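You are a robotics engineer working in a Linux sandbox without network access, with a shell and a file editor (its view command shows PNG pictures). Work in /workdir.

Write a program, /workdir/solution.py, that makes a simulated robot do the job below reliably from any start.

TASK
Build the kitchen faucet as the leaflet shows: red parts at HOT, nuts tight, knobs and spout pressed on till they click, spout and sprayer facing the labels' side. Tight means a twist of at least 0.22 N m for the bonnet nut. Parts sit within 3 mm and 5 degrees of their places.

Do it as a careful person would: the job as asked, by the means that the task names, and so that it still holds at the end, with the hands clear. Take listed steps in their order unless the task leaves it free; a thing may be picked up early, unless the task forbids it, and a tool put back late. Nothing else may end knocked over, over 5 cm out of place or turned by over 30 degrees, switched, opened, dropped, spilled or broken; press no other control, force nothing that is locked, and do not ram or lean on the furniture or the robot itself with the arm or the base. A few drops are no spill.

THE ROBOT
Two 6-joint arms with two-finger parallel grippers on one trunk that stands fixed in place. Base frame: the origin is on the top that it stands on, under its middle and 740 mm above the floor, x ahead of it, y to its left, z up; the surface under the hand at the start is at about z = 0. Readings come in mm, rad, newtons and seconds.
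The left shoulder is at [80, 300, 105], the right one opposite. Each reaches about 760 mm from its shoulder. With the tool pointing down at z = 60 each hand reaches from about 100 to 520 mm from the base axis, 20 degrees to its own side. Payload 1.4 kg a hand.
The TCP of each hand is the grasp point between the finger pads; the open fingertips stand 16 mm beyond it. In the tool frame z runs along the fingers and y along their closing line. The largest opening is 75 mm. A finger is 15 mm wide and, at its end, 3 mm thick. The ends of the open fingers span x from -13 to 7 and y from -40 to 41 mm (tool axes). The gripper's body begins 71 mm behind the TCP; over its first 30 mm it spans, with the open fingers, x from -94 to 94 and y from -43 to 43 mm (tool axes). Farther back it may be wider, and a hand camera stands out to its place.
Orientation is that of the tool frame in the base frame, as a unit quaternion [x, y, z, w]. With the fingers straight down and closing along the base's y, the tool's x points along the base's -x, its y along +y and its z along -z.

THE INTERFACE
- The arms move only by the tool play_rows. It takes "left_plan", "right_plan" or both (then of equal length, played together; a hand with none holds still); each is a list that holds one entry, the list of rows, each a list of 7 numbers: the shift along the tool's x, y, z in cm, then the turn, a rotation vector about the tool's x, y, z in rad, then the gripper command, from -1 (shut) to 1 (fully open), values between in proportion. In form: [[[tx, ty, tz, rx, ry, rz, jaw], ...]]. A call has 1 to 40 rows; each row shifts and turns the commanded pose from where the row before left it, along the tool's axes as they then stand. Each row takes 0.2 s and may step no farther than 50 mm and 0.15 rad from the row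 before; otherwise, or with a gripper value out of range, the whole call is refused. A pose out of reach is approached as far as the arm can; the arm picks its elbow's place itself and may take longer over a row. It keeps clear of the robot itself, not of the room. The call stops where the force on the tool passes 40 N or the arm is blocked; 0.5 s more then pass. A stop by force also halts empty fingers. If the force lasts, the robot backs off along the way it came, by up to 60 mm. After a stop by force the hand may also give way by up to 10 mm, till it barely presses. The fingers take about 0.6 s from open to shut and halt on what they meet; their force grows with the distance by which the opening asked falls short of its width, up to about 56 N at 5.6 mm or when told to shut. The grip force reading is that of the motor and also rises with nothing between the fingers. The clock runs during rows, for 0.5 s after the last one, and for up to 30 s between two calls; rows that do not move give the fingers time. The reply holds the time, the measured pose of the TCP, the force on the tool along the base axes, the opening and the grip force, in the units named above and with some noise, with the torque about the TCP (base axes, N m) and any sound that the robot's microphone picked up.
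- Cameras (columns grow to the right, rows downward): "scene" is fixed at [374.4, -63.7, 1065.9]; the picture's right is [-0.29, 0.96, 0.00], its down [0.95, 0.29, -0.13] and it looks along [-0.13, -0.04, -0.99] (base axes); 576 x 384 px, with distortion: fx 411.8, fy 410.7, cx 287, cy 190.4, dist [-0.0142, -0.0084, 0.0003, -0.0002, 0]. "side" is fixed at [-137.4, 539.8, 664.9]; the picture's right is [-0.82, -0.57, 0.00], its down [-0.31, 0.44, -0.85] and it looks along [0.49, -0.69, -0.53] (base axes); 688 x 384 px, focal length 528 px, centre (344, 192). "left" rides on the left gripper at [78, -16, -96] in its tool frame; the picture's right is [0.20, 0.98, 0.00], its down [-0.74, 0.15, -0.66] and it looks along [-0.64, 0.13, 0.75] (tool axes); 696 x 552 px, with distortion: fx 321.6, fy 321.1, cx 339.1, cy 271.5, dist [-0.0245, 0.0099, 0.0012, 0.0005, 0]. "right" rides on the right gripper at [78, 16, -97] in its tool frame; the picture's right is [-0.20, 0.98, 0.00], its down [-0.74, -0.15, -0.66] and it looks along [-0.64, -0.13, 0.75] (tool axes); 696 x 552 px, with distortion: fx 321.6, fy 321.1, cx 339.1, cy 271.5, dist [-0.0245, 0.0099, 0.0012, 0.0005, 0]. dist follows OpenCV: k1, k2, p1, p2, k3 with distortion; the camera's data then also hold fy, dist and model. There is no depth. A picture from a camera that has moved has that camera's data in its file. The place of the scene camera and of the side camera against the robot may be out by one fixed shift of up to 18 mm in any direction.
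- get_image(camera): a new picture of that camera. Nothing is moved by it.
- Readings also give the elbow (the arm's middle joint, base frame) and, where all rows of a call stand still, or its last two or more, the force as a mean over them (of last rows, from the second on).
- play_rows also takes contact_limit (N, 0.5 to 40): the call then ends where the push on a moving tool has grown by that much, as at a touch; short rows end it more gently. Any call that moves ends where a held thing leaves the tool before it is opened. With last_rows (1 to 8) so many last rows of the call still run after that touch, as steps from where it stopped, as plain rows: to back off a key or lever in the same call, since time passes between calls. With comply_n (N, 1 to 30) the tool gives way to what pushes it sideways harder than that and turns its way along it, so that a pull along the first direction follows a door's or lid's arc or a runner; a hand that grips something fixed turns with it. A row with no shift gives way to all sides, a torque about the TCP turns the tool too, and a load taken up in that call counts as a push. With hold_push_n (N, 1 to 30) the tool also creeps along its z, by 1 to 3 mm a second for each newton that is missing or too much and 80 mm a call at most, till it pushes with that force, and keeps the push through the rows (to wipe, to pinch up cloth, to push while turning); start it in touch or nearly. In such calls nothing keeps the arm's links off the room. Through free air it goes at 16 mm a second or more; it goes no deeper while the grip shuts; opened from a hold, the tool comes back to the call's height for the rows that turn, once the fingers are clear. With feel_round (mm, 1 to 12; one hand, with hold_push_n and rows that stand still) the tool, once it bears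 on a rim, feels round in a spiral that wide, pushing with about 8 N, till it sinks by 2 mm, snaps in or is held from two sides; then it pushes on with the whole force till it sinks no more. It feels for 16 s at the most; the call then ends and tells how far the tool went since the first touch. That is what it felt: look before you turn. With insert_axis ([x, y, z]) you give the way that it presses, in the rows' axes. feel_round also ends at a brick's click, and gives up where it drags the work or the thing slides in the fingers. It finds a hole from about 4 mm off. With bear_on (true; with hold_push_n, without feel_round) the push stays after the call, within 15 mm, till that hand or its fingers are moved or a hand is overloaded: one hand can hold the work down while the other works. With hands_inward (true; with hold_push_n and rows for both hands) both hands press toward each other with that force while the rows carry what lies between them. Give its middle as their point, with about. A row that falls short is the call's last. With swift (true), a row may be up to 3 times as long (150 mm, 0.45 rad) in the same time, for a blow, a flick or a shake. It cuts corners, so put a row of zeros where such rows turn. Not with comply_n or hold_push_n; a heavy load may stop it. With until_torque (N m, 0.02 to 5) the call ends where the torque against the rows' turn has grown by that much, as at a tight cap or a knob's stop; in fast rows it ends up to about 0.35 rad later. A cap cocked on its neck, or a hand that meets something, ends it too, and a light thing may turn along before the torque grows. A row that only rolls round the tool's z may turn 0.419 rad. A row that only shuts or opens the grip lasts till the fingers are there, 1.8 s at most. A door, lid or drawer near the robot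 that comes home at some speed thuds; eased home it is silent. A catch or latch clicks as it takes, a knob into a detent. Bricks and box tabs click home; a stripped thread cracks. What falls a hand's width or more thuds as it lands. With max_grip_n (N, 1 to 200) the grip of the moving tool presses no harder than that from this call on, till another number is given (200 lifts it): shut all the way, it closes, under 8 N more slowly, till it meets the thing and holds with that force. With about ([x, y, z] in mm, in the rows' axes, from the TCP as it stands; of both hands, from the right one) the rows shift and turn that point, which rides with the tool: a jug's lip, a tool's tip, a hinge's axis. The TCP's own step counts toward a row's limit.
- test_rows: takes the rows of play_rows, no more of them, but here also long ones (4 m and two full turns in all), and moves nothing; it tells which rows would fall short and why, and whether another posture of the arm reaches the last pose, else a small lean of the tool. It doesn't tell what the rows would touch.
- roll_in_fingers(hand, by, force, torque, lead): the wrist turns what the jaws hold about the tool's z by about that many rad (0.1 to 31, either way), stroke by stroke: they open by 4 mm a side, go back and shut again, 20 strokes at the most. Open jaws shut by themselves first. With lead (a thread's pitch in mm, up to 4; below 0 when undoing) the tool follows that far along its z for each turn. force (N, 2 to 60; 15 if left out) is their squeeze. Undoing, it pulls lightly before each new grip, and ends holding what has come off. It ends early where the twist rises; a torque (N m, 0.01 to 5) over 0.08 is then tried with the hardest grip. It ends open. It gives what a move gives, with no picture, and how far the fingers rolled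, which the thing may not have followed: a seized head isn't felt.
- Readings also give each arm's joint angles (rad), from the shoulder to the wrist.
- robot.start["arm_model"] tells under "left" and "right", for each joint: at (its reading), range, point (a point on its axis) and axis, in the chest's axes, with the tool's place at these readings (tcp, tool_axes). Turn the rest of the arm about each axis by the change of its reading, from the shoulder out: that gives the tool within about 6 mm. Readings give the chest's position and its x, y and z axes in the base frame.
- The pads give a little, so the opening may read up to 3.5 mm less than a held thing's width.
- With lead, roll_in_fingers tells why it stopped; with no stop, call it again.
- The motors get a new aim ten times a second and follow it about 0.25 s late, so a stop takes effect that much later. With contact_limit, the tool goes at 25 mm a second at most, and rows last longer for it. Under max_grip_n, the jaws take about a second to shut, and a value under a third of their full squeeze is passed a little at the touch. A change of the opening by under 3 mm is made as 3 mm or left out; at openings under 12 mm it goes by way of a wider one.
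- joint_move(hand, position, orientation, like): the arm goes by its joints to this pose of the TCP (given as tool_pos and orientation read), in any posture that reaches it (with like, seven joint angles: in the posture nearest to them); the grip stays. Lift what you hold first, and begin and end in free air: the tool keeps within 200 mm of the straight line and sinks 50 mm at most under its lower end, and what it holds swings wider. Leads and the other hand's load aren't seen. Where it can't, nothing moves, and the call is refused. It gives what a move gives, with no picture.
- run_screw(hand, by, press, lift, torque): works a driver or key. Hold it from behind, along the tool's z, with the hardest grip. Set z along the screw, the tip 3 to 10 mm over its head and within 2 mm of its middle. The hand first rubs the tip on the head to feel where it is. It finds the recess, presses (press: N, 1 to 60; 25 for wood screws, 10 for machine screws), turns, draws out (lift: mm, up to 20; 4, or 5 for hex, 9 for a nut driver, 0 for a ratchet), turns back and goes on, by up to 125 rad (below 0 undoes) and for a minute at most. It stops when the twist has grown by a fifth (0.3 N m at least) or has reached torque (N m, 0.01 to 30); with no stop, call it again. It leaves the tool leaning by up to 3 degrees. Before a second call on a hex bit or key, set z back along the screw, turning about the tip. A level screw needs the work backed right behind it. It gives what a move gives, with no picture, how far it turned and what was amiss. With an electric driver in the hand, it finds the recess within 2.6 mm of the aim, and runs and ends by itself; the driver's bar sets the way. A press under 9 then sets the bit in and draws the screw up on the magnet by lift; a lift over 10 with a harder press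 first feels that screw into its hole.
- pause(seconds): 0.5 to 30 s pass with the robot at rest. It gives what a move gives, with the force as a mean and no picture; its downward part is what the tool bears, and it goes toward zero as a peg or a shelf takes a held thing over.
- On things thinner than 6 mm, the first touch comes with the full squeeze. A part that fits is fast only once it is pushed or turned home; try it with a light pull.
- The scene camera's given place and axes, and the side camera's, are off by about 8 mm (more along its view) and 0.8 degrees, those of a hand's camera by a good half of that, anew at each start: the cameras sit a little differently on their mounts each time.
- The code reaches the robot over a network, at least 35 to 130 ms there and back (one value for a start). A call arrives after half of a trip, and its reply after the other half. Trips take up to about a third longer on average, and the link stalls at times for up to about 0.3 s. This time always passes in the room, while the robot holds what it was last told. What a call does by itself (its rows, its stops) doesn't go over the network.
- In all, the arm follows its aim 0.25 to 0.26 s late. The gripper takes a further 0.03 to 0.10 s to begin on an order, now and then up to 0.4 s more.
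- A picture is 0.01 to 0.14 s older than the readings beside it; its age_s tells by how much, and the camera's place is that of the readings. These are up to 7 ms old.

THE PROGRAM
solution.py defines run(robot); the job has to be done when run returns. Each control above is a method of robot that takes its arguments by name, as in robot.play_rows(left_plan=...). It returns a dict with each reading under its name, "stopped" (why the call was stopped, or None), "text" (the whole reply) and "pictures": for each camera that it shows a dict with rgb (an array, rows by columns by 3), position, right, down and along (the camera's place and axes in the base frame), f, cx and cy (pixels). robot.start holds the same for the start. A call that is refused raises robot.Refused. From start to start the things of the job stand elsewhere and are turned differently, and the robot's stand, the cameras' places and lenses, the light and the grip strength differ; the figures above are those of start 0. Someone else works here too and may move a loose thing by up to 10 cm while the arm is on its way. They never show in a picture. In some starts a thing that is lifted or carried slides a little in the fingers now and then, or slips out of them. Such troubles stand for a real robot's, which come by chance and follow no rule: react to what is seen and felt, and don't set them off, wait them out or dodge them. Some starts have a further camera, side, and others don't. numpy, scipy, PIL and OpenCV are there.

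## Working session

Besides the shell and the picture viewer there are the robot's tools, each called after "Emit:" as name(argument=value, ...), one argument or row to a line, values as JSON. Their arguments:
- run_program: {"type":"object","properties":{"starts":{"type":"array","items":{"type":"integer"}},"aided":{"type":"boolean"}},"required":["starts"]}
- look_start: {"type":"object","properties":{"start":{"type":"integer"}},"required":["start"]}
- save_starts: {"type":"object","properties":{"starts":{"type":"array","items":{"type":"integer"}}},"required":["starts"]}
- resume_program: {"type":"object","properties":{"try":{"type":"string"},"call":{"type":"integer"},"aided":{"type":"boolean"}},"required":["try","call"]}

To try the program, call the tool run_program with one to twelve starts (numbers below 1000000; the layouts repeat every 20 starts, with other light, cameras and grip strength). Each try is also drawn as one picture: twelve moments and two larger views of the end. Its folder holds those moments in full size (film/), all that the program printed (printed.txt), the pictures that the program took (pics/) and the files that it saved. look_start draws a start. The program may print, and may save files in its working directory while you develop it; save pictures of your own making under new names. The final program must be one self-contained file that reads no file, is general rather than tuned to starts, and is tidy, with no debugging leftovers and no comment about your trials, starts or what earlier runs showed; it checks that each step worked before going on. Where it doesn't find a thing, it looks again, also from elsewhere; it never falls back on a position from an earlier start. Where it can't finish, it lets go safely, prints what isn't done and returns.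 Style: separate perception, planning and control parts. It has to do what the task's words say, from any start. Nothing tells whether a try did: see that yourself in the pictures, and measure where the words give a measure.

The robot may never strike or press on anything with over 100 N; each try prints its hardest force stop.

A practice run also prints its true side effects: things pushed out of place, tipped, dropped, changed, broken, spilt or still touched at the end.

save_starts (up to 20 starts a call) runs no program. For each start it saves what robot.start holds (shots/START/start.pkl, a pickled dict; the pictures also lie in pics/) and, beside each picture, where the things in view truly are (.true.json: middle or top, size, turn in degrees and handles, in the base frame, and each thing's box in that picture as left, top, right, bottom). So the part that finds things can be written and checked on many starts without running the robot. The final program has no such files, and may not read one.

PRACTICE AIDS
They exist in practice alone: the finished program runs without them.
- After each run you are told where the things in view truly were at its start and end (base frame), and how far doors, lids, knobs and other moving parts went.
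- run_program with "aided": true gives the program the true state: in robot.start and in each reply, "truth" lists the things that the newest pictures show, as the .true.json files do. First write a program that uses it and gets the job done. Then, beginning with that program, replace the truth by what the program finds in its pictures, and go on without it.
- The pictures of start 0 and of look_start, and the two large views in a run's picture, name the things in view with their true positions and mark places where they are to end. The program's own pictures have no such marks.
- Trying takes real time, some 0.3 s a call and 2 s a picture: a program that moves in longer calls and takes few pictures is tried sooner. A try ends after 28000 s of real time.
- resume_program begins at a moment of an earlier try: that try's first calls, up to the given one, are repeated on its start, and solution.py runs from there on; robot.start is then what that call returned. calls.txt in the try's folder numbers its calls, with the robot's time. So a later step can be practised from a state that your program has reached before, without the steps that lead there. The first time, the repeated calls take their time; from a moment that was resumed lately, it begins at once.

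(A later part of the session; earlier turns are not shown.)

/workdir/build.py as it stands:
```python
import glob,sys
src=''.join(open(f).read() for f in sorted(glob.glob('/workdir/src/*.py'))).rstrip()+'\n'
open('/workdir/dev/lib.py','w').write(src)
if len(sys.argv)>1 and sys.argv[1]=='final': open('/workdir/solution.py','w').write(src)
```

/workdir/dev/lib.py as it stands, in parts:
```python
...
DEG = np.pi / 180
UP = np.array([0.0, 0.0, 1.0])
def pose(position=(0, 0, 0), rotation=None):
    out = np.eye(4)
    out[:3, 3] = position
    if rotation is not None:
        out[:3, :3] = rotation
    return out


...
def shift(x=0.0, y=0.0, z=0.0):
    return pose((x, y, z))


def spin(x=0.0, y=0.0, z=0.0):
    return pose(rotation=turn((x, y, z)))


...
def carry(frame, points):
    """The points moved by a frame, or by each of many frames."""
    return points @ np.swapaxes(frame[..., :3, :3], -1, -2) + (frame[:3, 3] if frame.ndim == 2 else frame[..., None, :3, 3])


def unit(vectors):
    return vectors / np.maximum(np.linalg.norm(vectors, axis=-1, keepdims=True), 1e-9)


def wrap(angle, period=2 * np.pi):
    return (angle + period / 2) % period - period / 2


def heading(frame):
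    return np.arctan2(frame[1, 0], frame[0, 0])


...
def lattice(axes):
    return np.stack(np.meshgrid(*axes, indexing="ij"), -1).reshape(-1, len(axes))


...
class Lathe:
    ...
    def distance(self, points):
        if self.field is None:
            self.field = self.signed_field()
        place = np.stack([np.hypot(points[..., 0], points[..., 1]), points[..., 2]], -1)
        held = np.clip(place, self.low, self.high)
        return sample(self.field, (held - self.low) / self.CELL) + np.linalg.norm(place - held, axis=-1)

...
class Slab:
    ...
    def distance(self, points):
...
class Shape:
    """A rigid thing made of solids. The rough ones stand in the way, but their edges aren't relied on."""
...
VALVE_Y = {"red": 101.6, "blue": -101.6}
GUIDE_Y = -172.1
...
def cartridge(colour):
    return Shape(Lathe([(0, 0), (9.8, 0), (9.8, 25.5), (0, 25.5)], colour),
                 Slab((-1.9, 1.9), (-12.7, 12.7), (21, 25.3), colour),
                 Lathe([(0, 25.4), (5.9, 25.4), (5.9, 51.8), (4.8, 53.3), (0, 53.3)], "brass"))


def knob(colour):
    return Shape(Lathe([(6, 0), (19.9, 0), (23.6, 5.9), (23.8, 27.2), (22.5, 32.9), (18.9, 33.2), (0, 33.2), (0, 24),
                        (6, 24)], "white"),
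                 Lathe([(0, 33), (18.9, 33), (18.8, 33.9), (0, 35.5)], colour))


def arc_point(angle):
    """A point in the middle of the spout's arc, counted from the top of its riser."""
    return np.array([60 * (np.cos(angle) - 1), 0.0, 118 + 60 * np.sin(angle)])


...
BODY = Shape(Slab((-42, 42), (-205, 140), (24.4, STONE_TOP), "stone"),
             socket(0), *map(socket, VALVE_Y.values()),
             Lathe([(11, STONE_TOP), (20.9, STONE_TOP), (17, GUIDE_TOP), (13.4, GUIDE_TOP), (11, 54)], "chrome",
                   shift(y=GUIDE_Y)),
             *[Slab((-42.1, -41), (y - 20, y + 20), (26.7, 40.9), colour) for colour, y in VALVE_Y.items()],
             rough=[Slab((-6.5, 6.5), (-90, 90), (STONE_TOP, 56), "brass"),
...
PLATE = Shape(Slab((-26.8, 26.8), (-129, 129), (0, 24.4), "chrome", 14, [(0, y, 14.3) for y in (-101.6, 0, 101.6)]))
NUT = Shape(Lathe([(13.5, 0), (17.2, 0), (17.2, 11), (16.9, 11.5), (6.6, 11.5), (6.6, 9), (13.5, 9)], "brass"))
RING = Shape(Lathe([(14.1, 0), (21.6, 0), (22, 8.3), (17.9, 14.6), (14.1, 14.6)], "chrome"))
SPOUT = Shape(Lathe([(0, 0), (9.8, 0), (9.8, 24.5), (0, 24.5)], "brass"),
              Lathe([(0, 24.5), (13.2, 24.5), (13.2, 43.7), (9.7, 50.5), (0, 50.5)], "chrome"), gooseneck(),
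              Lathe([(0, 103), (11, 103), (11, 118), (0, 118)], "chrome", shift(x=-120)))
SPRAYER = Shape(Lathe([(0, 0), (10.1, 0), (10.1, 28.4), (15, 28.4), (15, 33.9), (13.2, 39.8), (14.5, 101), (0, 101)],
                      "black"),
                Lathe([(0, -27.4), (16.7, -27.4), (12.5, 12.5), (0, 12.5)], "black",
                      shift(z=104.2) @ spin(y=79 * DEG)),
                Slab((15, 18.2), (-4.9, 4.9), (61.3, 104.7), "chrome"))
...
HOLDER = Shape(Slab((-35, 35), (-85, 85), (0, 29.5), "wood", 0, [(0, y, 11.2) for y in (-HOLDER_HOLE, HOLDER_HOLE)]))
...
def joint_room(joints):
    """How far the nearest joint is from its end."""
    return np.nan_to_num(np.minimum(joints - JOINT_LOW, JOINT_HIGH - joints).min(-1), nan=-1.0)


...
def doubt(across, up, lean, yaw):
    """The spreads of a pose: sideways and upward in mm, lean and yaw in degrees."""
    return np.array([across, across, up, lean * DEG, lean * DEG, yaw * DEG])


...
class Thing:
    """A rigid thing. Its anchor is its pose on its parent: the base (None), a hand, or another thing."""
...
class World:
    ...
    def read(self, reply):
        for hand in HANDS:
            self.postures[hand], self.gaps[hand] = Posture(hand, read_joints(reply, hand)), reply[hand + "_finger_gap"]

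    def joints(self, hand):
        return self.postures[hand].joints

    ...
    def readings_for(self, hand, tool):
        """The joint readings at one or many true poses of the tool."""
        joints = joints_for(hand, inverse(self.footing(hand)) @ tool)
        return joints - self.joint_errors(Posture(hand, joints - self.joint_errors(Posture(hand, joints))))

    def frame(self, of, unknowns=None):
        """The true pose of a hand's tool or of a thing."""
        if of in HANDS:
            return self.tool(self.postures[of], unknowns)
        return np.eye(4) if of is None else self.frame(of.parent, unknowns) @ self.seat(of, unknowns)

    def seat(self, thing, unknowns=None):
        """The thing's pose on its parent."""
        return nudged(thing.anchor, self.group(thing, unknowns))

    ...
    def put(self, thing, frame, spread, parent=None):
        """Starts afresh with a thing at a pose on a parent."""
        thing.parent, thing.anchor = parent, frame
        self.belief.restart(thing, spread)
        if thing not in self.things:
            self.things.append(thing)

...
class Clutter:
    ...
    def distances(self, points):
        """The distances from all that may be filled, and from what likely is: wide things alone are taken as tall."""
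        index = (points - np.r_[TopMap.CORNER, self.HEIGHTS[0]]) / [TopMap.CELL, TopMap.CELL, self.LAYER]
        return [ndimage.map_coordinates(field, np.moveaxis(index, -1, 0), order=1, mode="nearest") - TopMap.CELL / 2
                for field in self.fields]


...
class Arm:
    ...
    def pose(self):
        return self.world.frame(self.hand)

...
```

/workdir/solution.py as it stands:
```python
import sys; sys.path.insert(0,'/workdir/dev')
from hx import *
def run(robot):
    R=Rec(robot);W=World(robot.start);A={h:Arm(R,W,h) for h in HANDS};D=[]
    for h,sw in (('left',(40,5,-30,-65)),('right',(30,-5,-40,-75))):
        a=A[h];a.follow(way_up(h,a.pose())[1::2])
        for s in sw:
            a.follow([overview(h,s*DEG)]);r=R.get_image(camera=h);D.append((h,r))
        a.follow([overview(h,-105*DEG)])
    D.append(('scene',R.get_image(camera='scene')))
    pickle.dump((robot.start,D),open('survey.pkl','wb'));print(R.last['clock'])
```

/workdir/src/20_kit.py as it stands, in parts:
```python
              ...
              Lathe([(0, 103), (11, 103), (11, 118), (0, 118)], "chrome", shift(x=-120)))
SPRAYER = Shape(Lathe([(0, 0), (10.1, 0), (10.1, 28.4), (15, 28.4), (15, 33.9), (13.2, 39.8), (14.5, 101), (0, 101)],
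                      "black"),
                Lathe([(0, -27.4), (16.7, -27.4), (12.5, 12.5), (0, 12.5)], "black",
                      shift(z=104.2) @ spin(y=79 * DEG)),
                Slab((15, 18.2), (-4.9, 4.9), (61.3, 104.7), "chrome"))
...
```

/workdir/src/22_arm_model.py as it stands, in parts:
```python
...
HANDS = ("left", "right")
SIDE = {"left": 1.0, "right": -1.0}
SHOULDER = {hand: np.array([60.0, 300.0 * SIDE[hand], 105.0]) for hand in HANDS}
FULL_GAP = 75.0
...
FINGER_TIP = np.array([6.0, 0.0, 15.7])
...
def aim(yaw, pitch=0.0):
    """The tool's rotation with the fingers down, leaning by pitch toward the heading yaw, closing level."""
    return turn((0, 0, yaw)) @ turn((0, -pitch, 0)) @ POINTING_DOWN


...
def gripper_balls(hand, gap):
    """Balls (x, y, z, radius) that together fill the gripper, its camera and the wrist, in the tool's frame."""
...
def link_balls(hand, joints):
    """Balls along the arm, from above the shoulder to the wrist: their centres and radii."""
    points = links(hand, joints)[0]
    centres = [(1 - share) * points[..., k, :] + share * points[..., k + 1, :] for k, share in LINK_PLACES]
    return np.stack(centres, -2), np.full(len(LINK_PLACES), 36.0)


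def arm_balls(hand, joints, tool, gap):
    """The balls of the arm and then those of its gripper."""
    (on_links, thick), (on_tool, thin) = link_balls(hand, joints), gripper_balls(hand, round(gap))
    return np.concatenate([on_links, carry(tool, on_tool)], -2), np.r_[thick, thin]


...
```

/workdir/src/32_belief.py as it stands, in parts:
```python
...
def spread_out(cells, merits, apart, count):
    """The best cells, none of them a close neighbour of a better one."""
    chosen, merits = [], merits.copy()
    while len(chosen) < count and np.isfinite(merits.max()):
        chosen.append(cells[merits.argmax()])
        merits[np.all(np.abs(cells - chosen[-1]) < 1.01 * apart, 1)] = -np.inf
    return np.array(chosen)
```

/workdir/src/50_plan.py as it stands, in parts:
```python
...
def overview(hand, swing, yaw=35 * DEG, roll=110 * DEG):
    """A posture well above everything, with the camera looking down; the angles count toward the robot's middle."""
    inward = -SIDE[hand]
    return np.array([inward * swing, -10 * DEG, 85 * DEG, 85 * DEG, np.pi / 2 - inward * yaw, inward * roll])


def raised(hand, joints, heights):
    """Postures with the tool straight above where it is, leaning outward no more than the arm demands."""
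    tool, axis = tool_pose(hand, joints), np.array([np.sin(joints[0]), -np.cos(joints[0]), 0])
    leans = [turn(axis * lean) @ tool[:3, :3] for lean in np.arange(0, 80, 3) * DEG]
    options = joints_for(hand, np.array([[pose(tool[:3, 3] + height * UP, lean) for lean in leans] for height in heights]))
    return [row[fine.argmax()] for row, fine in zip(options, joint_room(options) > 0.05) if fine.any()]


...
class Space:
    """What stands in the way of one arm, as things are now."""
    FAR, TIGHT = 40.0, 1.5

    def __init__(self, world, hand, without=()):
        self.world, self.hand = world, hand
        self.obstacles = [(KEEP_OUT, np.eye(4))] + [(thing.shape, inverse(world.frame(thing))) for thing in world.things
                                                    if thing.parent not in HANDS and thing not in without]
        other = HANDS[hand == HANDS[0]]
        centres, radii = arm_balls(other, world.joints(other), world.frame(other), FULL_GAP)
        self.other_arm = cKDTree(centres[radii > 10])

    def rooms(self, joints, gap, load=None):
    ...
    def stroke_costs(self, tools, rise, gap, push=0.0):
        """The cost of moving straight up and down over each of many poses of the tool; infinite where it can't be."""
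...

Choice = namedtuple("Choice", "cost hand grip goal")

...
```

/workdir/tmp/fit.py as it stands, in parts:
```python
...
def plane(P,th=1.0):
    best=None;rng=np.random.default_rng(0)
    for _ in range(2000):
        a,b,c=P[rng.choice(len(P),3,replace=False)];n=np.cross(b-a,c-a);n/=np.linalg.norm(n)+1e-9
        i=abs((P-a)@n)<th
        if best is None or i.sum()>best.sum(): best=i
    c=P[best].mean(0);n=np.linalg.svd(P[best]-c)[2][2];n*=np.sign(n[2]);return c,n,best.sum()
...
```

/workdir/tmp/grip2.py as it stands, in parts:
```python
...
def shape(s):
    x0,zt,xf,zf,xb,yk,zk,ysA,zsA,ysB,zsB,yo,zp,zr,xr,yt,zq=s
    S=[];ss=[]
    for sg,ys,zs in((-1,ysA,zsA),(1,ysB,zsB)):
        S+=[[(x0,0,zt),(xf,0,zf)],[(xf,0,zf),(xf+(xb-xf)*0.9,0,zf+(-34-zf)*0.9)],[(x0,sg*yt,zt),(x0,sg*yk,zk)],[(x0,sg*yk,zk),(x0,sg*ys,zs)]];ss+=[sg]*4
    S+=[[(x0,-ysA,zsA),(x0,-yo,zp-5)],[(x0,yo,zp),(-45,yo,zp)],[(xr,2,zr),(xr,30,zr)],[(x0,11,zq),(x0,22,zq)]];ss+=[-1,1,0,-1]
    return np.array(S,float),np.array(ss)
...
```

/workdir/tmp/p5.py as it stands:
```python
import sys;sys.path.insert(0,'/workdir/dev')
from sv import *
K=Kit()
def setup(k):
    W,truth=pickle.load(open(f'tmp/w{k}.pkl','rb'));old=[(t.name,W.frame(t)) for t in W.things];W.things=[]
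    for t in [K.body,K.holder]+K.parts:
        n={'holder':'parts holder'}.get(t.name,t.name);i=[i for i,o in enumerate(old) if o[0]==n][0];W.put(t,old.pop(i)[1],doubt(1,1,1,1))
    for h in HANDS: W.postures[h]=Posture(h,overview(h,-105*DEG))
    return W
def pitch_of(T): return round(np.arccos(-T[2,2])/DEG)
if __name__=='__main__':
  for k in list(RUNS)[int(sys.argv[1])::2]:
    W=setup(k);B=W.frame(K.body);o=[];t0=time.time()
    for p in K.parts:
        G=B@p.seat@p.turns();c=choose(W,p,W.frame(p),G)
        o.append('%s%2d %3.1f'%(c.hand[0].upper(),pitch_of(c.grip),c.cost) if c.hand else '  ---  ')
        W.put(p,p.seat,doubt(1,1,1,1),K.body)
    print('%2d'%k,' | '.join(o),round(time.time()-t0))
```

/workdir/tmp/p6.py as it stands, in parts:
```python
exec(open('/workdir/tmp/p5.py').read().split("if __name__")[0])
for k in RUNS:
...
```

View /workdir/tmp/a.png

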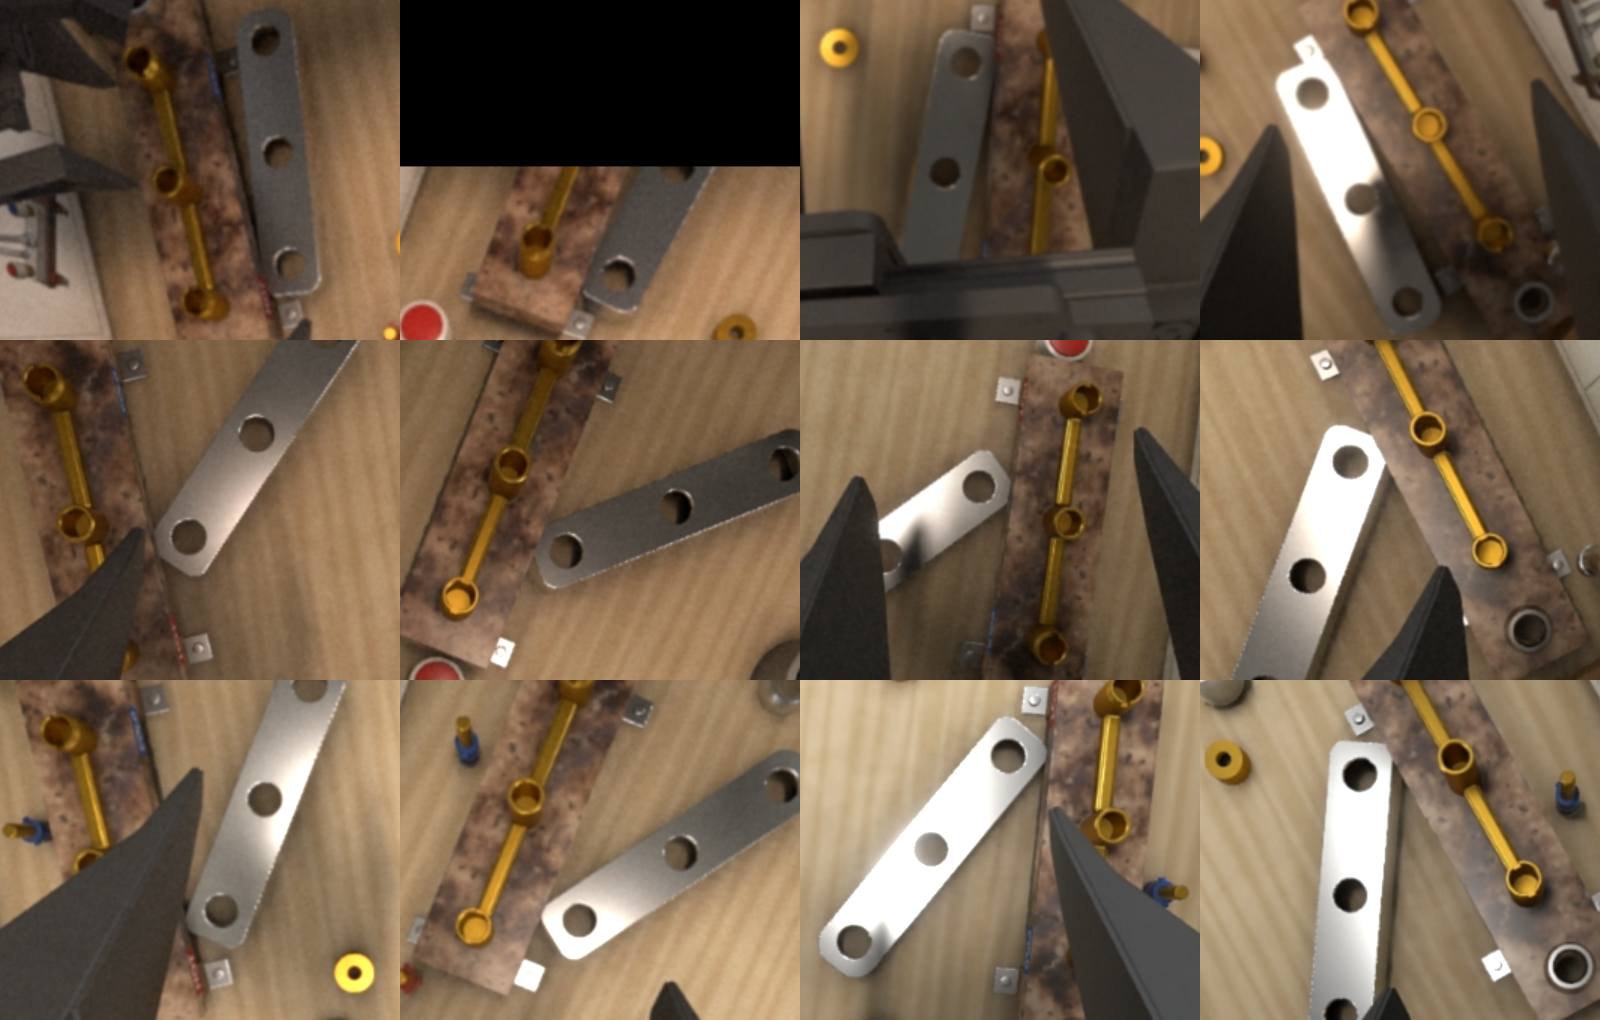

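```bash
cd /workdir && cat > src/45_parts.py <<'EOF'


# ======================================================================================
# Planning: what the leaflet asks of each part, and how it can be held
# ======================================================================================

YAWS = np.arange(0, 360, 15) * DEG
PITCHES = np.array([0, 10, 20, 30, 45, 58]) * DEG
BOTH_WAYS = np.array([0.0, np.pi])
PRESS = 32.0

Grip = namedtuple("Grip", "tool aside cost")


def lean_cost(pitch):
    """A load or a push straight down bends the wrist least when the tool leans by 10 degrees."""
    return 0.35 * ((pitch - 10 * DEG) / (25 * DEG)) ** 2


def level_grips(place, depth, yaws=YAWS, aside=0.0, cost=0.0):
    """Grips that close level, and reach by a depth past a place on a part. The open jaws come down a little aside."""
    found = []
    for pitch in PITCHES:
        rise = max(0.0, depth * (np.cos(pitch) - 1) + FINGER_TIP[0] * np.sin(pitch))
        found += [Grip(pose(place + rise * UP, aim(yaw, pitch)) @ shift(z=depth - FINGER_TIP[2]), aside, cost + lean_cost(pitch))
                  for yaw in yaws]
    return found


def plate_grips():
    return [grip for y in np.arange(-75, 76, 25) for aside, height in ((0, 14), (-7.5, 19), (7.5, 19))
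            for grip in level_grips(np.array([0, y, height]), 9, BOTH_WAYS + np.pi / 2, aside, (y / 60) ** 2 + abs(aside) / 8)]


def spout_grips():
    """Grips across the arc from any side, but for those that would touch it elsewhere."""
    found = []
    for angle in np.arange(15, 100, 15) * DEG:
        place, tangent, cost = arc_point(angle), unit(arc_point(angle + 0.01) - arc_point(angle - 0.01)), 0.4 * angle
        found += level_grips(place, 14, BOTH_WAYS, cost=cost)
        for pitch, yaw in lattice([np.arange(10, 55, 10) * DEG, [yaw for yaw in YAWS[::2] if abs(np.sin(yaw)) > 0.1]]):
            z = aim(yaw, pitch)[:, 2]
            across = np.cross(z, tangent)
            for y in (unit(across), -unit(across)) if np.linalg.norm(across) > 0.4 else ():
                found.append(Grip(pose(place - 1.7 * z, np.c_[np.cross(y, z), y, z]), 0.0, cost + lean_cost(pitch) + 0.3))
    tools, fine = np.array([grip.tool for grip in found]), True
    for hand in HANDS:
        for gap, height, least in ((20, 0, -0.3), (40, 0, 5), (40, 15, 5), (40, 30, 5)):
            centres, radii = gripper_balls(hand, gap)
            fine = fine & ((SPOUT.distance(carry(shift(z=height) @ tools, centres), 40) - radii).min(1) > least)
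    return [grip for grip, keep in zip(found, fine) if keep]


class Part(Thing):
    """A loose thing with a seat on the body, which it enters from entry mm above. Its weight is in newtons."""

    def __init__(self, name, shape, symmetry, seat, entry, width, weight, grips, stands=True):
        super().__init__(name, shape, symmetry)
        self.seat, self.entry, self.width, self.weight, self.stands = seat, entry, width, weight, stands
        self.grips, asides, self.grip_costs = (np.array(column) for column in zip(*grips))
        self.approaches = self.grips @ np.array([shift(y=aside) for aside in asides])
        self.opening, self.parting = min(width + 22, FULL_GAP), width + 10
        self.rise = 20.0 if stands else entry + 8
        self.turns = np.array([spin(z=yaw) for yaw in (np.arange(0, 2 * np.pi - 1e-6, symmetry) if symmetry else YAWS)])


class Kit:
    """All the things of the job, with the parts in the leaflet's order."""
    NUT_TRAVEL, SNAP_TRAVEL = 5.7, 2.0

    def __init__(self):
        self.body, self.holder = Thing("body", BODY), Thing("holder", HOLDER, np.pi)
        self.plate = Part("deck plate", PLATE, np.pi, shift(z=44.7), 33.3, 53.5, 1.5, plate_grips())
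        self.cartridges = [Part(f"{colour} cartridge", cartridge(colour), np.pi, shift(y=y, z=52.7), 25.3, 11.5, 0.3,
                                level_grips(42 * UP, 9)) for colour, y in VALVE_Y.items()]
        self.nuts = [Part("bonnet nut", NUT, 0, shift(y=y, z=76.5), 29.5, 33.6, 0.3, level_grips(7 * UP, 4))
                     for y in VALVE_Y.values()]
        self.knobs = [Part(f"{colour} knob", knob(colour), 0, shift(y=y, z=90.0), 16.0, 45.6, 0.5, level_grips(18 * UP, 10))
                      for colour, y in VALVE_Y.items()]
        self.ring = Part("spout ring", RING, 0, shift(z=70.0), 8.0, 42.2, 0.3, level_grips(7.5 * UP, 4.5))
        self.spout = Part("spout", SPOUT, 2 * np.pi, shift(z=55.5), 22.5, 18.2, 3.0, spout_grips(), stands=False)
        self.sprayer = Part("side sprayer", SPRAYER, 2 * np.pi, shift(y=GUIDE_Y, z=29.6), 28.4, 29.0, 1.0,
                            level_grips(95 * UP, 12, BOTH_WAYS), stands=False)
        self.parts = [self.plate, *self.cartridges, *self.nuts, *self.knobs, self.ring, self.spout, self.sprayer]
EOF
python3 - <<'EOF'
s=open('/workdir/src/50_plan.py').read()
s=s.replace('''        other = HANDS[hand == HANDS[0]]
        centres, radii = arm_balls(other, world.joints(other), world.frame(other), FULL_GAP)
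        self.other_arm = cKDTree(centres[radii > 10])
''','''        self.other_arm = cKDTree(link_balls(OTHER[hand], parked(OTHER[hand]))[0])
''').replace('''"""What stands in the way of one arm, as things are now."""''','''"""What stands in the way of one arm, as things are now and with the other arm parked."""''')
s=s.replace('''def raised(hand''','''def parked(hand):
    return overview(hand, -105 * DEG)


def raised(hand''')
a=s.index('Choice = namedtuple')
s=s[:a]+'''Choice = namedtuple("Choice", "cost hand grip goal", defaults=(np.inf, None, None, None))


def cheapest(choices):
    return min(choices, key=lambda choice: choice.cost, default=Choice())


class Planner:
    """Chooses hands, grips and places. A choice names a grip of the part by its number."""

    def __init__(self, world):
        self.world, self.shunned = world, []

    def taking_costs(self, hand, part, frame, rise, push=0.0):
        """The cost of each grip on a part at a pose. Grips like one that failed cost more."""
        tools = frame @ part.approaches
        costs = part.grip_costs + Space(self.world, hand, [part]).stroke_costs(tools, rise, part.opening, push)
        for tool in [tool for which, thing, tool in self.shunned if (which, thing) == (hand, part)]:
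            costs += np.exp(-np.sum(((tools - tool) * [1, 1, 1, 0.02]) ** 2, (1, 2)) / 0.3)
        return costs + 0.1 * np.linalg.norm((tools - self.world.frame(hand))[:, :3, :3], axis=(1, 2)) ** 0.5

    def placing_costs(self, hand, part, grips, goals):
        """The cost of bringing a part to each of the goals, for each of the tool's poses on it."""
        return Space(self.world, hand, [part]).stroke_costs(goals[None] @ grips[:, None], part.entry + 8, part.parting)

    def carrying(self, part, frame, goals, extra=0.0):
        """The best way to take a part from a pose to one of the goals, each of which may have an extra cost."""
        choices = []
        for hand in HANDS:
            costs = self.taking_costs(hand, part, frame, part.rise)
            fine = np.flatnonzero(np.isfinite(costs))
            if len(fine):
                totals = costs[fine, None] + self.placing_costs(hand, part, part.grips[fine], goals) + extra
                grip, goal = np.unravel_index(totals.argmin(), totals.shape)
                choices.append(Choice(totals[grip, goal], hand, fine[grip], goal))
        return cheapest(choices)

    def pressing(self, part):
        """The best way to hold a seated part for pressing it home: upright and near its axis."""
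        levers, choices = np.linalg.norm(part.grips[:, :2, 3], axis=1), []
        for hand in HANDS:
            costs = self.taking_costs(hand, part, self.world.frame(part), 12.0, PRESS) + part.grip_costs + (levers / 12) ** 2
            choices.append(Choice(costs.min(), hand, costs.argmin()))
        return cheapest(choices)

    def screwing(self, part, frame):
        """The best way to turn a round part clockwise: the grip at the start of a stroke; the goal is its angle."""
        choices, step = [], YAWS[1] - YAWS[0]
        for hand in HANDS:
            costs = self.taking_costs(hand, part, frame, 10.0).reshape(len(PITCHES), len(YAWS))
            for pitch, first in zip(*np.nonzero(np.isfinite(costs))):
                worst = np.maximum.accumulate(costs[pitch, first - np.arange(15)])
                totals = worst[1:] + 3.0 / (step * np.arange(1, 15))
                choices.append(Choice(totals.min(), hand, pitch * len(YAWS) + first, step * (totals.argmin() + 1)))
        return cheapest(choices)

    def table_spots(self, part, count):
        """Free poses on the table, between the arms."""
        yaws = np.arange(0, part.symmetry, 45 * DEG) if part.symmetry else [0.0]
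        frames = np.array([shift(x, y) @ spin(z=yaw) for x, y, yaw in lattice([range(120, 460, 20), range(-300, 301, 20), yaws])])
        points = carry(frames, part.points[:30])
        rooms = [shape.distance(carry(inward, points), 70) for shape, inward in Space(self.world, HANDS[0], [part]).obstacles]
        rooms = np.min(rooms + self.world.clutter.distances(points), (0, 2))
        merits = np.where(rooms > 15, rooms - 0.15 * np.linalg.norm(frames[:, :2, 3] - (240, 0), axis=1), -np.inf)
        places = np.c_[frames[:, :2, 3], [heading(frame) for frame in frames], np.arange(len(frames))]
        return frames[spread_out(places, merits, [45, 45, 0.5, np.inf], count).reshape(-1, 4)[:, 3].astype(int)]
'''
open('/workdir/src/50_plan.py','w').write(s)
s=open('/workdir/src/22_arm_model.py').read()
s=s.replace('''SIDE = {''','''OTHER = dict(zip(HANDS, HANDS[::-1]))
SIDE = {''')
open('/workdir/src/22_arm_model.py','w').write(s)
s=open('/workdir/src/32_belief.py').read()
s=s.replace("< 1.01 * apart, 1)]","< np.multiply(1.01, apart), 1)]")
open('/workdir/src/32_belief.py','w').write(s)
s=open('/workdir/tmp/p5.py').read()
a=s.index("    for p in K.parts:\n        G=")
s=s[:a]+'''    PL=Planner(W);fmt=lambda c,p:'%s%2d %3.1f'%(c.hand[0].upper(),pitch_of(p.grips[c.grip]),c.cost) if np.isfinite(c.cost) else '  ---  '
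    if W.frame(K.nuts[0])[1,3]<W.frame(K.nuts[1])[1,3]: K.nuts[0].anchor,K.nuts[1].anchor=K.nuts[1].anchor,K.nuts[0].anchor
    for p in K.parts:
        G=B@p.seat@p.turns;c=PL.carrying(p,W.frame(p),G);s=fmt(c,p)
        if p is K.spout and c.hand: s+=' z%d'%p.grips[c.grip][2,3]
        if not np.isfinite(c.cost):
            S=PL.table_spots(p,6) if p.stands else G[0]@np.array([spin(z=y) for y in YAWS[::2]])
            e=np.array([PL.carrying(p,F,G).cost for F in S]);S=(S[:,None]@(p.turns if p.stands else np.eye(4)[None]));c=PL.carrying(p,W.frame(p),S.reshape(-1,4,4),np.repeat(e,S.shape[1]));s='*'+fmt(c,p)
        W.put(p,p.seat,doubt(1,1,1,1),K.body)
        if p in K.nuts: c=PL.screwing(p,W.frame(p)@shift(z=-4.5));s+=' s%s%d/%d'%(c.hand[0].upper(),pitch_of(p.grips[c.grip]),c.goal/DEG)
        if p in K.knobs+[K.spout]: c=PL.pressing(p);s+=' p'+fmt(c,p)[:3]
        o.append(s)
    print('%2d'%k,'|'.join(o),round(time.time()-t0))
'''
open('/workdir/tmp/p5.py','w').write(s)
EOF
python3 build.py; export OMP_NUM_THREADS=1 OPENBLAS_NUM_THREADS=1; python3 tmp/p5.py 0 >tmp/o0 2>&1 & python3 tmp/p5.py 1 > tmp/o1 2>&1; wait; cat tmp/o0 tmp/o1
```

```text
 0 R10 0.9|R30 0.8|R10 0.6|R20 1.3 sR10/210|R10 1.3 sR20/119|R10 1.3 pR10|R20 0.7 pR10|R10 1.4|R30 0.9 z136 pR20|*  ---   2
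 2 R10 1.0|R20 0.6|R30 1.1|L20 1.3 sL10/180|R30 1.6 sR30/149|L20 0.6 pL10|L45 1.2 pR10|R10 1.5|R30 2.0 z177 pR20|R20 0.7 2
 4 L20 1.1|L10 0.5|R30 1.4|L20 1.5 sL10/194|R10 1.3 sR20/165|L20 0.6 pL10|L30 0.8 pR10|R10 1.5|*R30 2.4 pR30|R20 0.7 2
 6 L20 1.1|L20 0.5|L45 1.5|L20 1.4 sL10/180|R10 1.4 sR0/74|L20 0.6 pL10|L45 1.5 pR10|R 0 1.7|R30 0.6 z136 pR20|R10 1.0 2
 8 L20 1.0|L10 0.7|R30 0.9|L10 1.3 sL10/210|R10 1.3 sR20/165|L10 0.6 pL10|L30 1.0 pR10|R10 1.4|R30 1.5 z171 pL30|R10 0.5 2
30 R20 1.1|R10 0.5|R20 1.1|R10 1.3 sR10/210|R10 1.2 sR20/180|L20 0.7 pR10|R20 0.6 pR10|L45 2.2|R20 1.3 z162 pR20|*R 0 1.0 2
32 L20 1.0|L30 1.0|L30 1.4|L 0 1.9 sL10/210|R45 2.1 sL45/90|L10 0.6 pL10|L30 0.8 pR10|L10 1.5|*R30 2.0 pL30|*R 0 1.3 2
34 R10 1.0|R20 0.6|R45 1.4|L20 1.3 sL10/180|R10 1.4 sL45/90|L20 0.8 pL10|R45 1.2 pR10|R20 1.6|R30 1.2 z171 pR20|R30 0.6 2
36 R10 1.1|L20 0.6|R20 1.3|R20 1.3 sL10/194|R10 1.4 sR30/119|L20 0.7 pL10|L45 1.3 pR10|R10 1.4|R30 2.0 z177 pR30|R20 0.7 2
38 R20 1.0|L20 0.6|L30 0.7|L10 1.3 sL10/210|R10 1.3 sR10/210|L20 0.6 pL10|L30 0.8 pR10|R10 1.4|*R30 2.2 pR30|*  ---   2
 1 R10 2.4|R10 0.6|R 0 0.8|R10 1.3 sR10/210|R30 1.5 sR45/105|R20 0.6 pR10|R45 1.2 pR 0|R10 1.6|R30 0.8 z136 pR20|*R 0 1.6 2
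 3 L10 0.9|L10 0.5|R20 0.7|L10 1.4 sL10/210|R20 1.3 sR30/135|L30 1.0 pL10|L30 0.8 pR10|R20 1.6|*R30 2.3 pR30|R10 0.9 2
 5 R10 1.0|R20 0.5|R10 0.5|R20 1.3 sR20/149|R10 1.2 sR10/210|L20 0.7 pR20|R10 0.6 pR10|R10 1.5|R30 1.2 z171 pR20|R10 0.3 2
 7 R10 1.1|R20 1.2|R 0 1.0|R10 1.3 sR10/210|R30 1.6 sR45/74|R10 0.5 pR10|R20 0.8 pR10|R20 1.6|R30 0.6 z136 pR20|R30 0.8 2
 9 R 0 1.1|L20 0.5|R10 0.9|L20 1.3 sL10/180|R10 1.5 sL45/59|L20 0.6 pL10|L45 1.4 pR10|L30 1.6|*R30 2.8 pR20|R20 0.5 2
31 L20 1.0|L10 0.5|L30 0.8|L10 1.3 sL10/194|R10 1.3 sL45/90|L20 1.6 pL10|L30 0.9 pR10|R10 1.5|*R30 2.0 pR30|R10 1.1 2
33 R10 1.0|R20 0.9|R 0 0.9|R20 1.3 sR10/210|R 0 1.5 sL45/74|L20 0.7 pR10|R20 0.7 pR10|R 0 1.7|R30 0.6 z136 pR20|R 0 1.7 2
35 R10 7.3|R20 0.7|R10 0.5|L10 1.2 sL10/210|R10 1.3 sR20/180|L10 0.6 pL10|L45 1.2 pR10|R10 1.4|R30 1.2 z171 pR20|R10 1.2 2
37 R10 1.0|R20 1.2|R20 0.6|L10 1.4 sL10/210|R10 1.3 sR0/74|L30 0.9 pL10|L45 1.3 pR10|R20 1.4|R30 0.6 z136 pR20|*  ---   2
39 R10 1.1|R10 0.5|R10 0.5|R10 1.3 sR10/210|R20 1.3 sR20/149|R10 0.7 pR10|R30 0.8 pR10|*  ---  |R20 0.9 z136 pR20|R20 0.6 3
```

```bash
cd /workdir && cat > tmp/p8.py <<'EOF'
exec(open('/workdir/tmp/p5.py').read().split("if __name__")[0])
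def why(W,p,hand,tools,rise,gap,n=6):
    S=Space(W,hand,[p]);names=['keep']+[t.name for t in W.things if t is not p]+['table','other','own']
    J=W.readings_for(hand,np.array([shift(z=h)@tools for h in (0,rise/2,rise)]));res=joint_room(J).min(0);out=[]
    for i in np.flatnonzero(res>-.15):
        r,a,b=S.rooms(J[:,i],gap);r=r.min(1);jr=np.minimum(J[:,i]-JOINT_LOW,JOINT_HIGH-J[:,i]).min(0)
        out.append((min(r.min(),res[i]*60),'p%d y%d res %.2f(j%d) %s %.0f cl %.0f'%(pitch_of(tools[i]),wrap(heading(tools[i])+np.pi)/DEG,res[i],jr.argmin(),names[r.argmin()],r.min(),b.min())))
    print('; '.join(s for _,s in sorted(out,reverse=True)[:n]))
for k,p in ((0,K.sprayer),(38,K.sprayer),(37,K.sprayer),(39,K.ring),(35,K.plate)):
    W=setup(k)
    for q in K.parts[:K.parts.index(p)]: W.put(q,q.seat,doubt(1,1,1,1),K.body)
    F=W.frame(p);print(k,p.name,F[:3,3].round(),round(heading(F)/DEG));why(W,p,'right',F@p.approaches,p.rise,p.opening)
EOF
python3 tmp/p8.py
```

```text
0 side sprayer [ 451. -457.    0.] 166
p45 y-13 res 1.05(j2) keep 40 cl 40; p30 y-13 res 0.69(j3) keep 40 cl 40; p20 y-13 res 0.42(j3) keep 40 cl 40; p58 y-13 res 0.78(j2) body 17 cl 40; p10 y-13 res 0.11(j3) keep 36 cl 40
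38 side sprayer [ 300. -332.    0.] 140
p45 y-40 res 0.63(j2) keep 38 cl 40; p30 y-40 res 0.52(j3) keep 40 cl 40; p58 y-40 res 0.46(j2) keep 30 cl 40; p20 y-40 res 0.40(j3) keep 40 cl 40; p10 y-40 res 0.27(j3) keep 40 cl 40; p0 y-40 res 0.15(j3) keep 40 cl 40
37 side sprayer [ 240. -401.    0.] 165
p20 y-15 res 0.42(j3) own 19 cl 40; p10 y-15 res 0.28(j3) own 29 cl 40; p0 y-15 res 0.15(j3) own 35 cl 40; p30 y-15 res 0.55(j3) keep 3 cl 40; p45 y-15 res 0.47(j2) own -17 cl 40; p58 y-15 res 0.29(j2) own -17 cl 40
39 spout ring [ 151. -302.    0.] 90
p0 y-44 res 0.40(j3) own -7 cl 40; p10 y-29 res 0.36(j2) keep -16 cl 40; p10 y-44 res 0.36(j2) own -18 cl 40; p0 y-59 res 0.38(j3) own -19 cl 40; p0 y-29 res 0.41(j3) keep -20 cl 40; p0 y60 res 0.38(j3) own -20 cl 40
35 deck plate [428. -88.  -0.] 180
p45 y89 res 0.66(j3) table 10 cl -13; p45 y89 res 0.72(j3) table 10 cl -13; p45 y89 res 0.77(j3) table 10 cl -13; p45 y89 res 0.81(j3) table 10 cl -13; p45 y89 res 0.85(j4) table 10 cl -13; p45 y89 res 0.87(j4) table 10 cl -13
```

```bash
cd /workdir && python3 - <<'EOF'
s=open('/workdir/src/45_parts.py').read()
s=s.replace("PITCHES = np.array([0, 10, 20, 30, 45, 58]) * DEG","PITCHES = np.array([-15, 0, 10, 20, 30, 38, 46]) * DEG")
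s=s.replace("FINGER_TIP[0] * np.sin(pitch))","FINGER_TIP[0] * abs(np.sin(pitch)))")
a=s.index('def spout_grips');b=s.index('class Part')
s=s[:a]+'''def leaning_grips(place, axis, depth, cost):
    """Grips across a round bar that lies in the x-z plane, with the tool leaning out of that plane."""
    found = []
    for pitch, yaw in lattice([np.arange(10, 55, 10) * DEG, [yaw for yaw in YAWS[::2] if abs(np.sin(yaw)) > 0.1]]):
        z = aim(yaw, pitch)[:, 2]
        across = np.cross(z, axis)
        for y in (unit(across), -unit(across)) if np.linalg.norm(across) > 0.4 else ():
            tool = pose(place, np.c_[np.cross(y, z), y, z]) @ shift(z=depth - FINGER_TIP[2])
            found.append(Grip(tool, 0.0, cost + lean_cost(pitch)))
    return found


def clean_grips(shape, width, grips):
    """Those of the grips that touch the shape with the pads alone, and that the open jaws can come down to."""
    tools, fine = np.array([grip.tool for grip in grips]), True
    for hand in HANDS:
        for gap, height, least in ((2, 0, -0.3), (22, 0, 5), (22, 15, 5), (22, 30, 5)):
            centres, radii = gripper_balls(hand, width + gap)
            fine = fine & ((shape.distance(carry(shift(z=height) @ tools, centres), 40) - radii).min(1) > least)
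    return [grip for grip, keep in zip(grips, fine) if keep]


def spout_grips():
    found = []
    for angle in np.arange(15, 100, 15) * DEG:
        place, axis = arc_point(angle), np.array([-np.sin(angle), 0, np.cos(angle)])
        found += level_grips(place, 14, BOTH_WAYS, cost=0.4 * angle) + leaning_grips(place, axis, 14, 0.4 * angle + 0.3)
    return clean_grips(SPOUT, 18, found)


def sprayer_grips():
    on_head = leaning_grips(carry(SPRAYER_HEAD, -15 * UP), SPRAYER_HEAD[:3, 2], 9, 1.5)
    return level_grips(95 * UP, 12, BOTH_WAYS) + clean_grips(SPRAYER, 32, on_head)


'''+s[b:]
s=s.replace('''28.4, 29.0, 1.0,
                            level_grips(95 * UP, 12, BOTH_WAYS), stands=False)''','''28.4, 30.0, 1.0,
                            sprayer_grips(), stands=False)''')
open('/workdir/src/45_parts.py','w').write(s)
s=open('/workdir/src/20_kit.py').read()
s=s.replace('''"black",
                      shift(z=104.2) @ spin(y=79 * DEG)),''','''"black", SPRAYER_HEAD),''').replace("SPRAYER = Shape(","SPRAYER_HEAD = shift(z=104.2) @ spin(y=79 * DEG)\nSPRAYER = Shape(")
open('/workdir/src/20_kit.py','w').write(s)
s=open('/workdir/src/50_plan.py').read()
a=s.index('    def taking_costs');b=s.index('    def placing_costs')
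s=s[:a]+'''    def taking_costs(self, hand, part, frames, rise, push=0.0):
        """The cost of each grip on a part at one or many poses. Grips like one that failed cost more."""
        tools = frames[..., None, :, :] @ part.approaches
        costs = part.grip_costs + Space(self.world, hand, [part]).stroke_costs(tools, rise, part.opening, push)
        for tool in [tool for which, thing, tool in self.shunned if (which, thing) == (hand, part)]:
            costs += np.exp(-np.sum(((tools - tool) * [1, 1, 1, 0.02]) ** 2, (-2, -1)) / 0.3)
        return costs + 0.1 * np.linalg.norm((tools - self.world.frame(hand))[..., :3, :3], axis=(-2, -1)) ** 0.5

'''+s[b:]
a=s.index('    def screwing');b=s.index('    def table_spots')
s=s[:a]+'''    def turning(self, part, frame, angle):
        """The best way to turn a seated part by as much of an angle as one stroke can; the goal is that much."""
        angles, choices = np.linspace(0, angle, int(np.ceil(abs(angle) / YAWS[1] - 0.01)) + 1), []
        for hand in HANDS:
            costs = self.taking_costs(hand, part, frame @ np.array([spin(z=yaw) for yaw in angles]), 8.0)
            totals = np.maximum.accumulate(costs, 0)[1:] + 0.8 * angle / angles[1:, None]
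            step, grip = np.unravel_index(totals.argmin(), totals.shape)
            choices.append(Choice(totals[step, grip], hand, grip, angles[step + 1]))
        return cheapest(choices)

'''+s[b:]
open('/workdir/src/50_plan.py','w').write(s)
s=open('/workdir/tmp/p5.py').read()
s=s.replace("c=PL.screwing(p,W.frame(p)@shift(z=-4.5))","c=PL.turning(p,W.frame(p)@shift(z=-4.5),-210*DEG)")
s=s.replace("G=B@p.seat@p.turns;c=PL.carrying(p,W.frame(p),G);s=fmt(c,p)","""G=B@p.seat@p.turns;ex=0;Y=wrap(YAWS)
        if not p.stands: G=G[0]@np.array([spin(z=y) for y in Y]);ex=(Y!=0)+0.3*abs(Y)
        c=PL.carrying(p,W.frame(p),G,ex);s=fmt(c,p)
        if not p.stands and c.goal:
            t=PL.turning(p,G[c.goal],-Y[c.goal]);s+=' t%d:%s/%d'%(-Y[c.goal]/DEG,fmt(t,p),t.goal/DEG)""")
s=s.replace("print('%2d'%k,'|'.join(o),","print('%2d'%k,'|'.join(o[:1]+o[4:5]+o[7:]),")
open('/workdir/tmp/p5.py','w').write(s)
EOF
python3 build.py; export OMP_NUM_THREADS=1 OPENBLAS_NUM_THREADS=1; python3 tmp/p5.py 0 >tmp/o0 2>&1 & python3 tmp/p5.py 1 > tmp/o1 2>&1; wait; cat tmp/o0 tmp/o1
```

```text
 0 R10 0.9|R10 1.3 sR20/-120|R10 1.4|R30 0.9 z136 pR20|R20 2.2 t-104:R 0 1.4/-104 3
 2 R10 1.0|R30 1.6 sR38/-135|R10 1.5|R30 2.0 z177 pR20|R20 0.7 2
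 4 L20 1.1|R10 1.3 sR20/-165|R10 1.5|R30 2.6 t59:L30 1.6/44 z135 pR30|R20 0.7 2
 6 L20 1.1|R10 1.4 sR0/-75|R 0 1.7|R30 0.6 z136 pR20|R10 1.0 3
 8 L20 1.0|R10 1.3 sR20/-165|R10 1.4|R30 1.5 z171 pL30|R10 0.5 3
30 R20 1.1|R10 1.2 sR20/-180|R15 2.1|R20 1.3 z162 pR20|R10 2.0 t-104:R10 1.1/-104 3
32 L20 1.0|R46 2.1 sL46/-90|L10 1.5|R30 2.4 t75:L30 1.4/75 z149 pL30|R20 2.2 t90:R10 1.2/90 3
34 R10 1.0|R10 1.4 sL46/-90|R20 1.6|R30 1.2 z171 pR20|R30 0.6 3
36 R10 1.1|R10 1.4 sR38/-120|R10 1.4|R30 2.0 z177 pR30|R20 0.7 2
38 R20 1.0|R10 1.3 sR10/-210|R10 1.4|R30 2.6 t90:L30 1.7/74 z149 pR30|R20 1.9 t104:R 0 1.6/104 3
 1 R10 2.4|R30 1.5 sR46/-105|R10 1.6|R30 0.8 z136 pR20|R20 2.0 t-104:R 0 1.4/-104 3
 3 L10 0.9|R20 1.3 sR30/-135|R20 1.6|R30 2.4 t59:L30 1.5/59 z135 pR30|R10 0.9 3
 5 R10 1.0|R10 1.2 sR10/-210|R10 1.5|R30 1.2 z171 pR20|R10 0.3 3
 7 R10 1.1|R30 1.6 sR46/-75|R20 1.6|R30 0.6 z136 pR20|R30 0.8 2
 9 R 0 1.1|R10 1.5 sR15/-60|L30 1.6|R20 2.3 t75:L38 1.9/60 z135 pR20|R20 0.5 3
31 L20 1.0|R10 1.3 sL46/-90|R10 1.5|R30 2.2 t59:L30 1.6/44 z135 pR30|R10 1.1 3
33 R10 1.0|R 0 1.5 sR15/-75|R 0 1.7|R30 0.6 z136 pR20|R 0 1.7 3
35 R10 7.3|R10 1.3 sR20/-180|R10 1.4|R30 1.2 z171 pR20|R10 1.2 3
37 R10 1.0|R10 1.3 sR0/-75|R20 1.4|R30 0.6 z136 pR20|R20 2.0 t120:R 0 2.1/60 3
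39 R10 1.1|R20 1.3 sR20/-150|R15 3.8|R20 0.9 z136 pR20|R20 0.6 3
```

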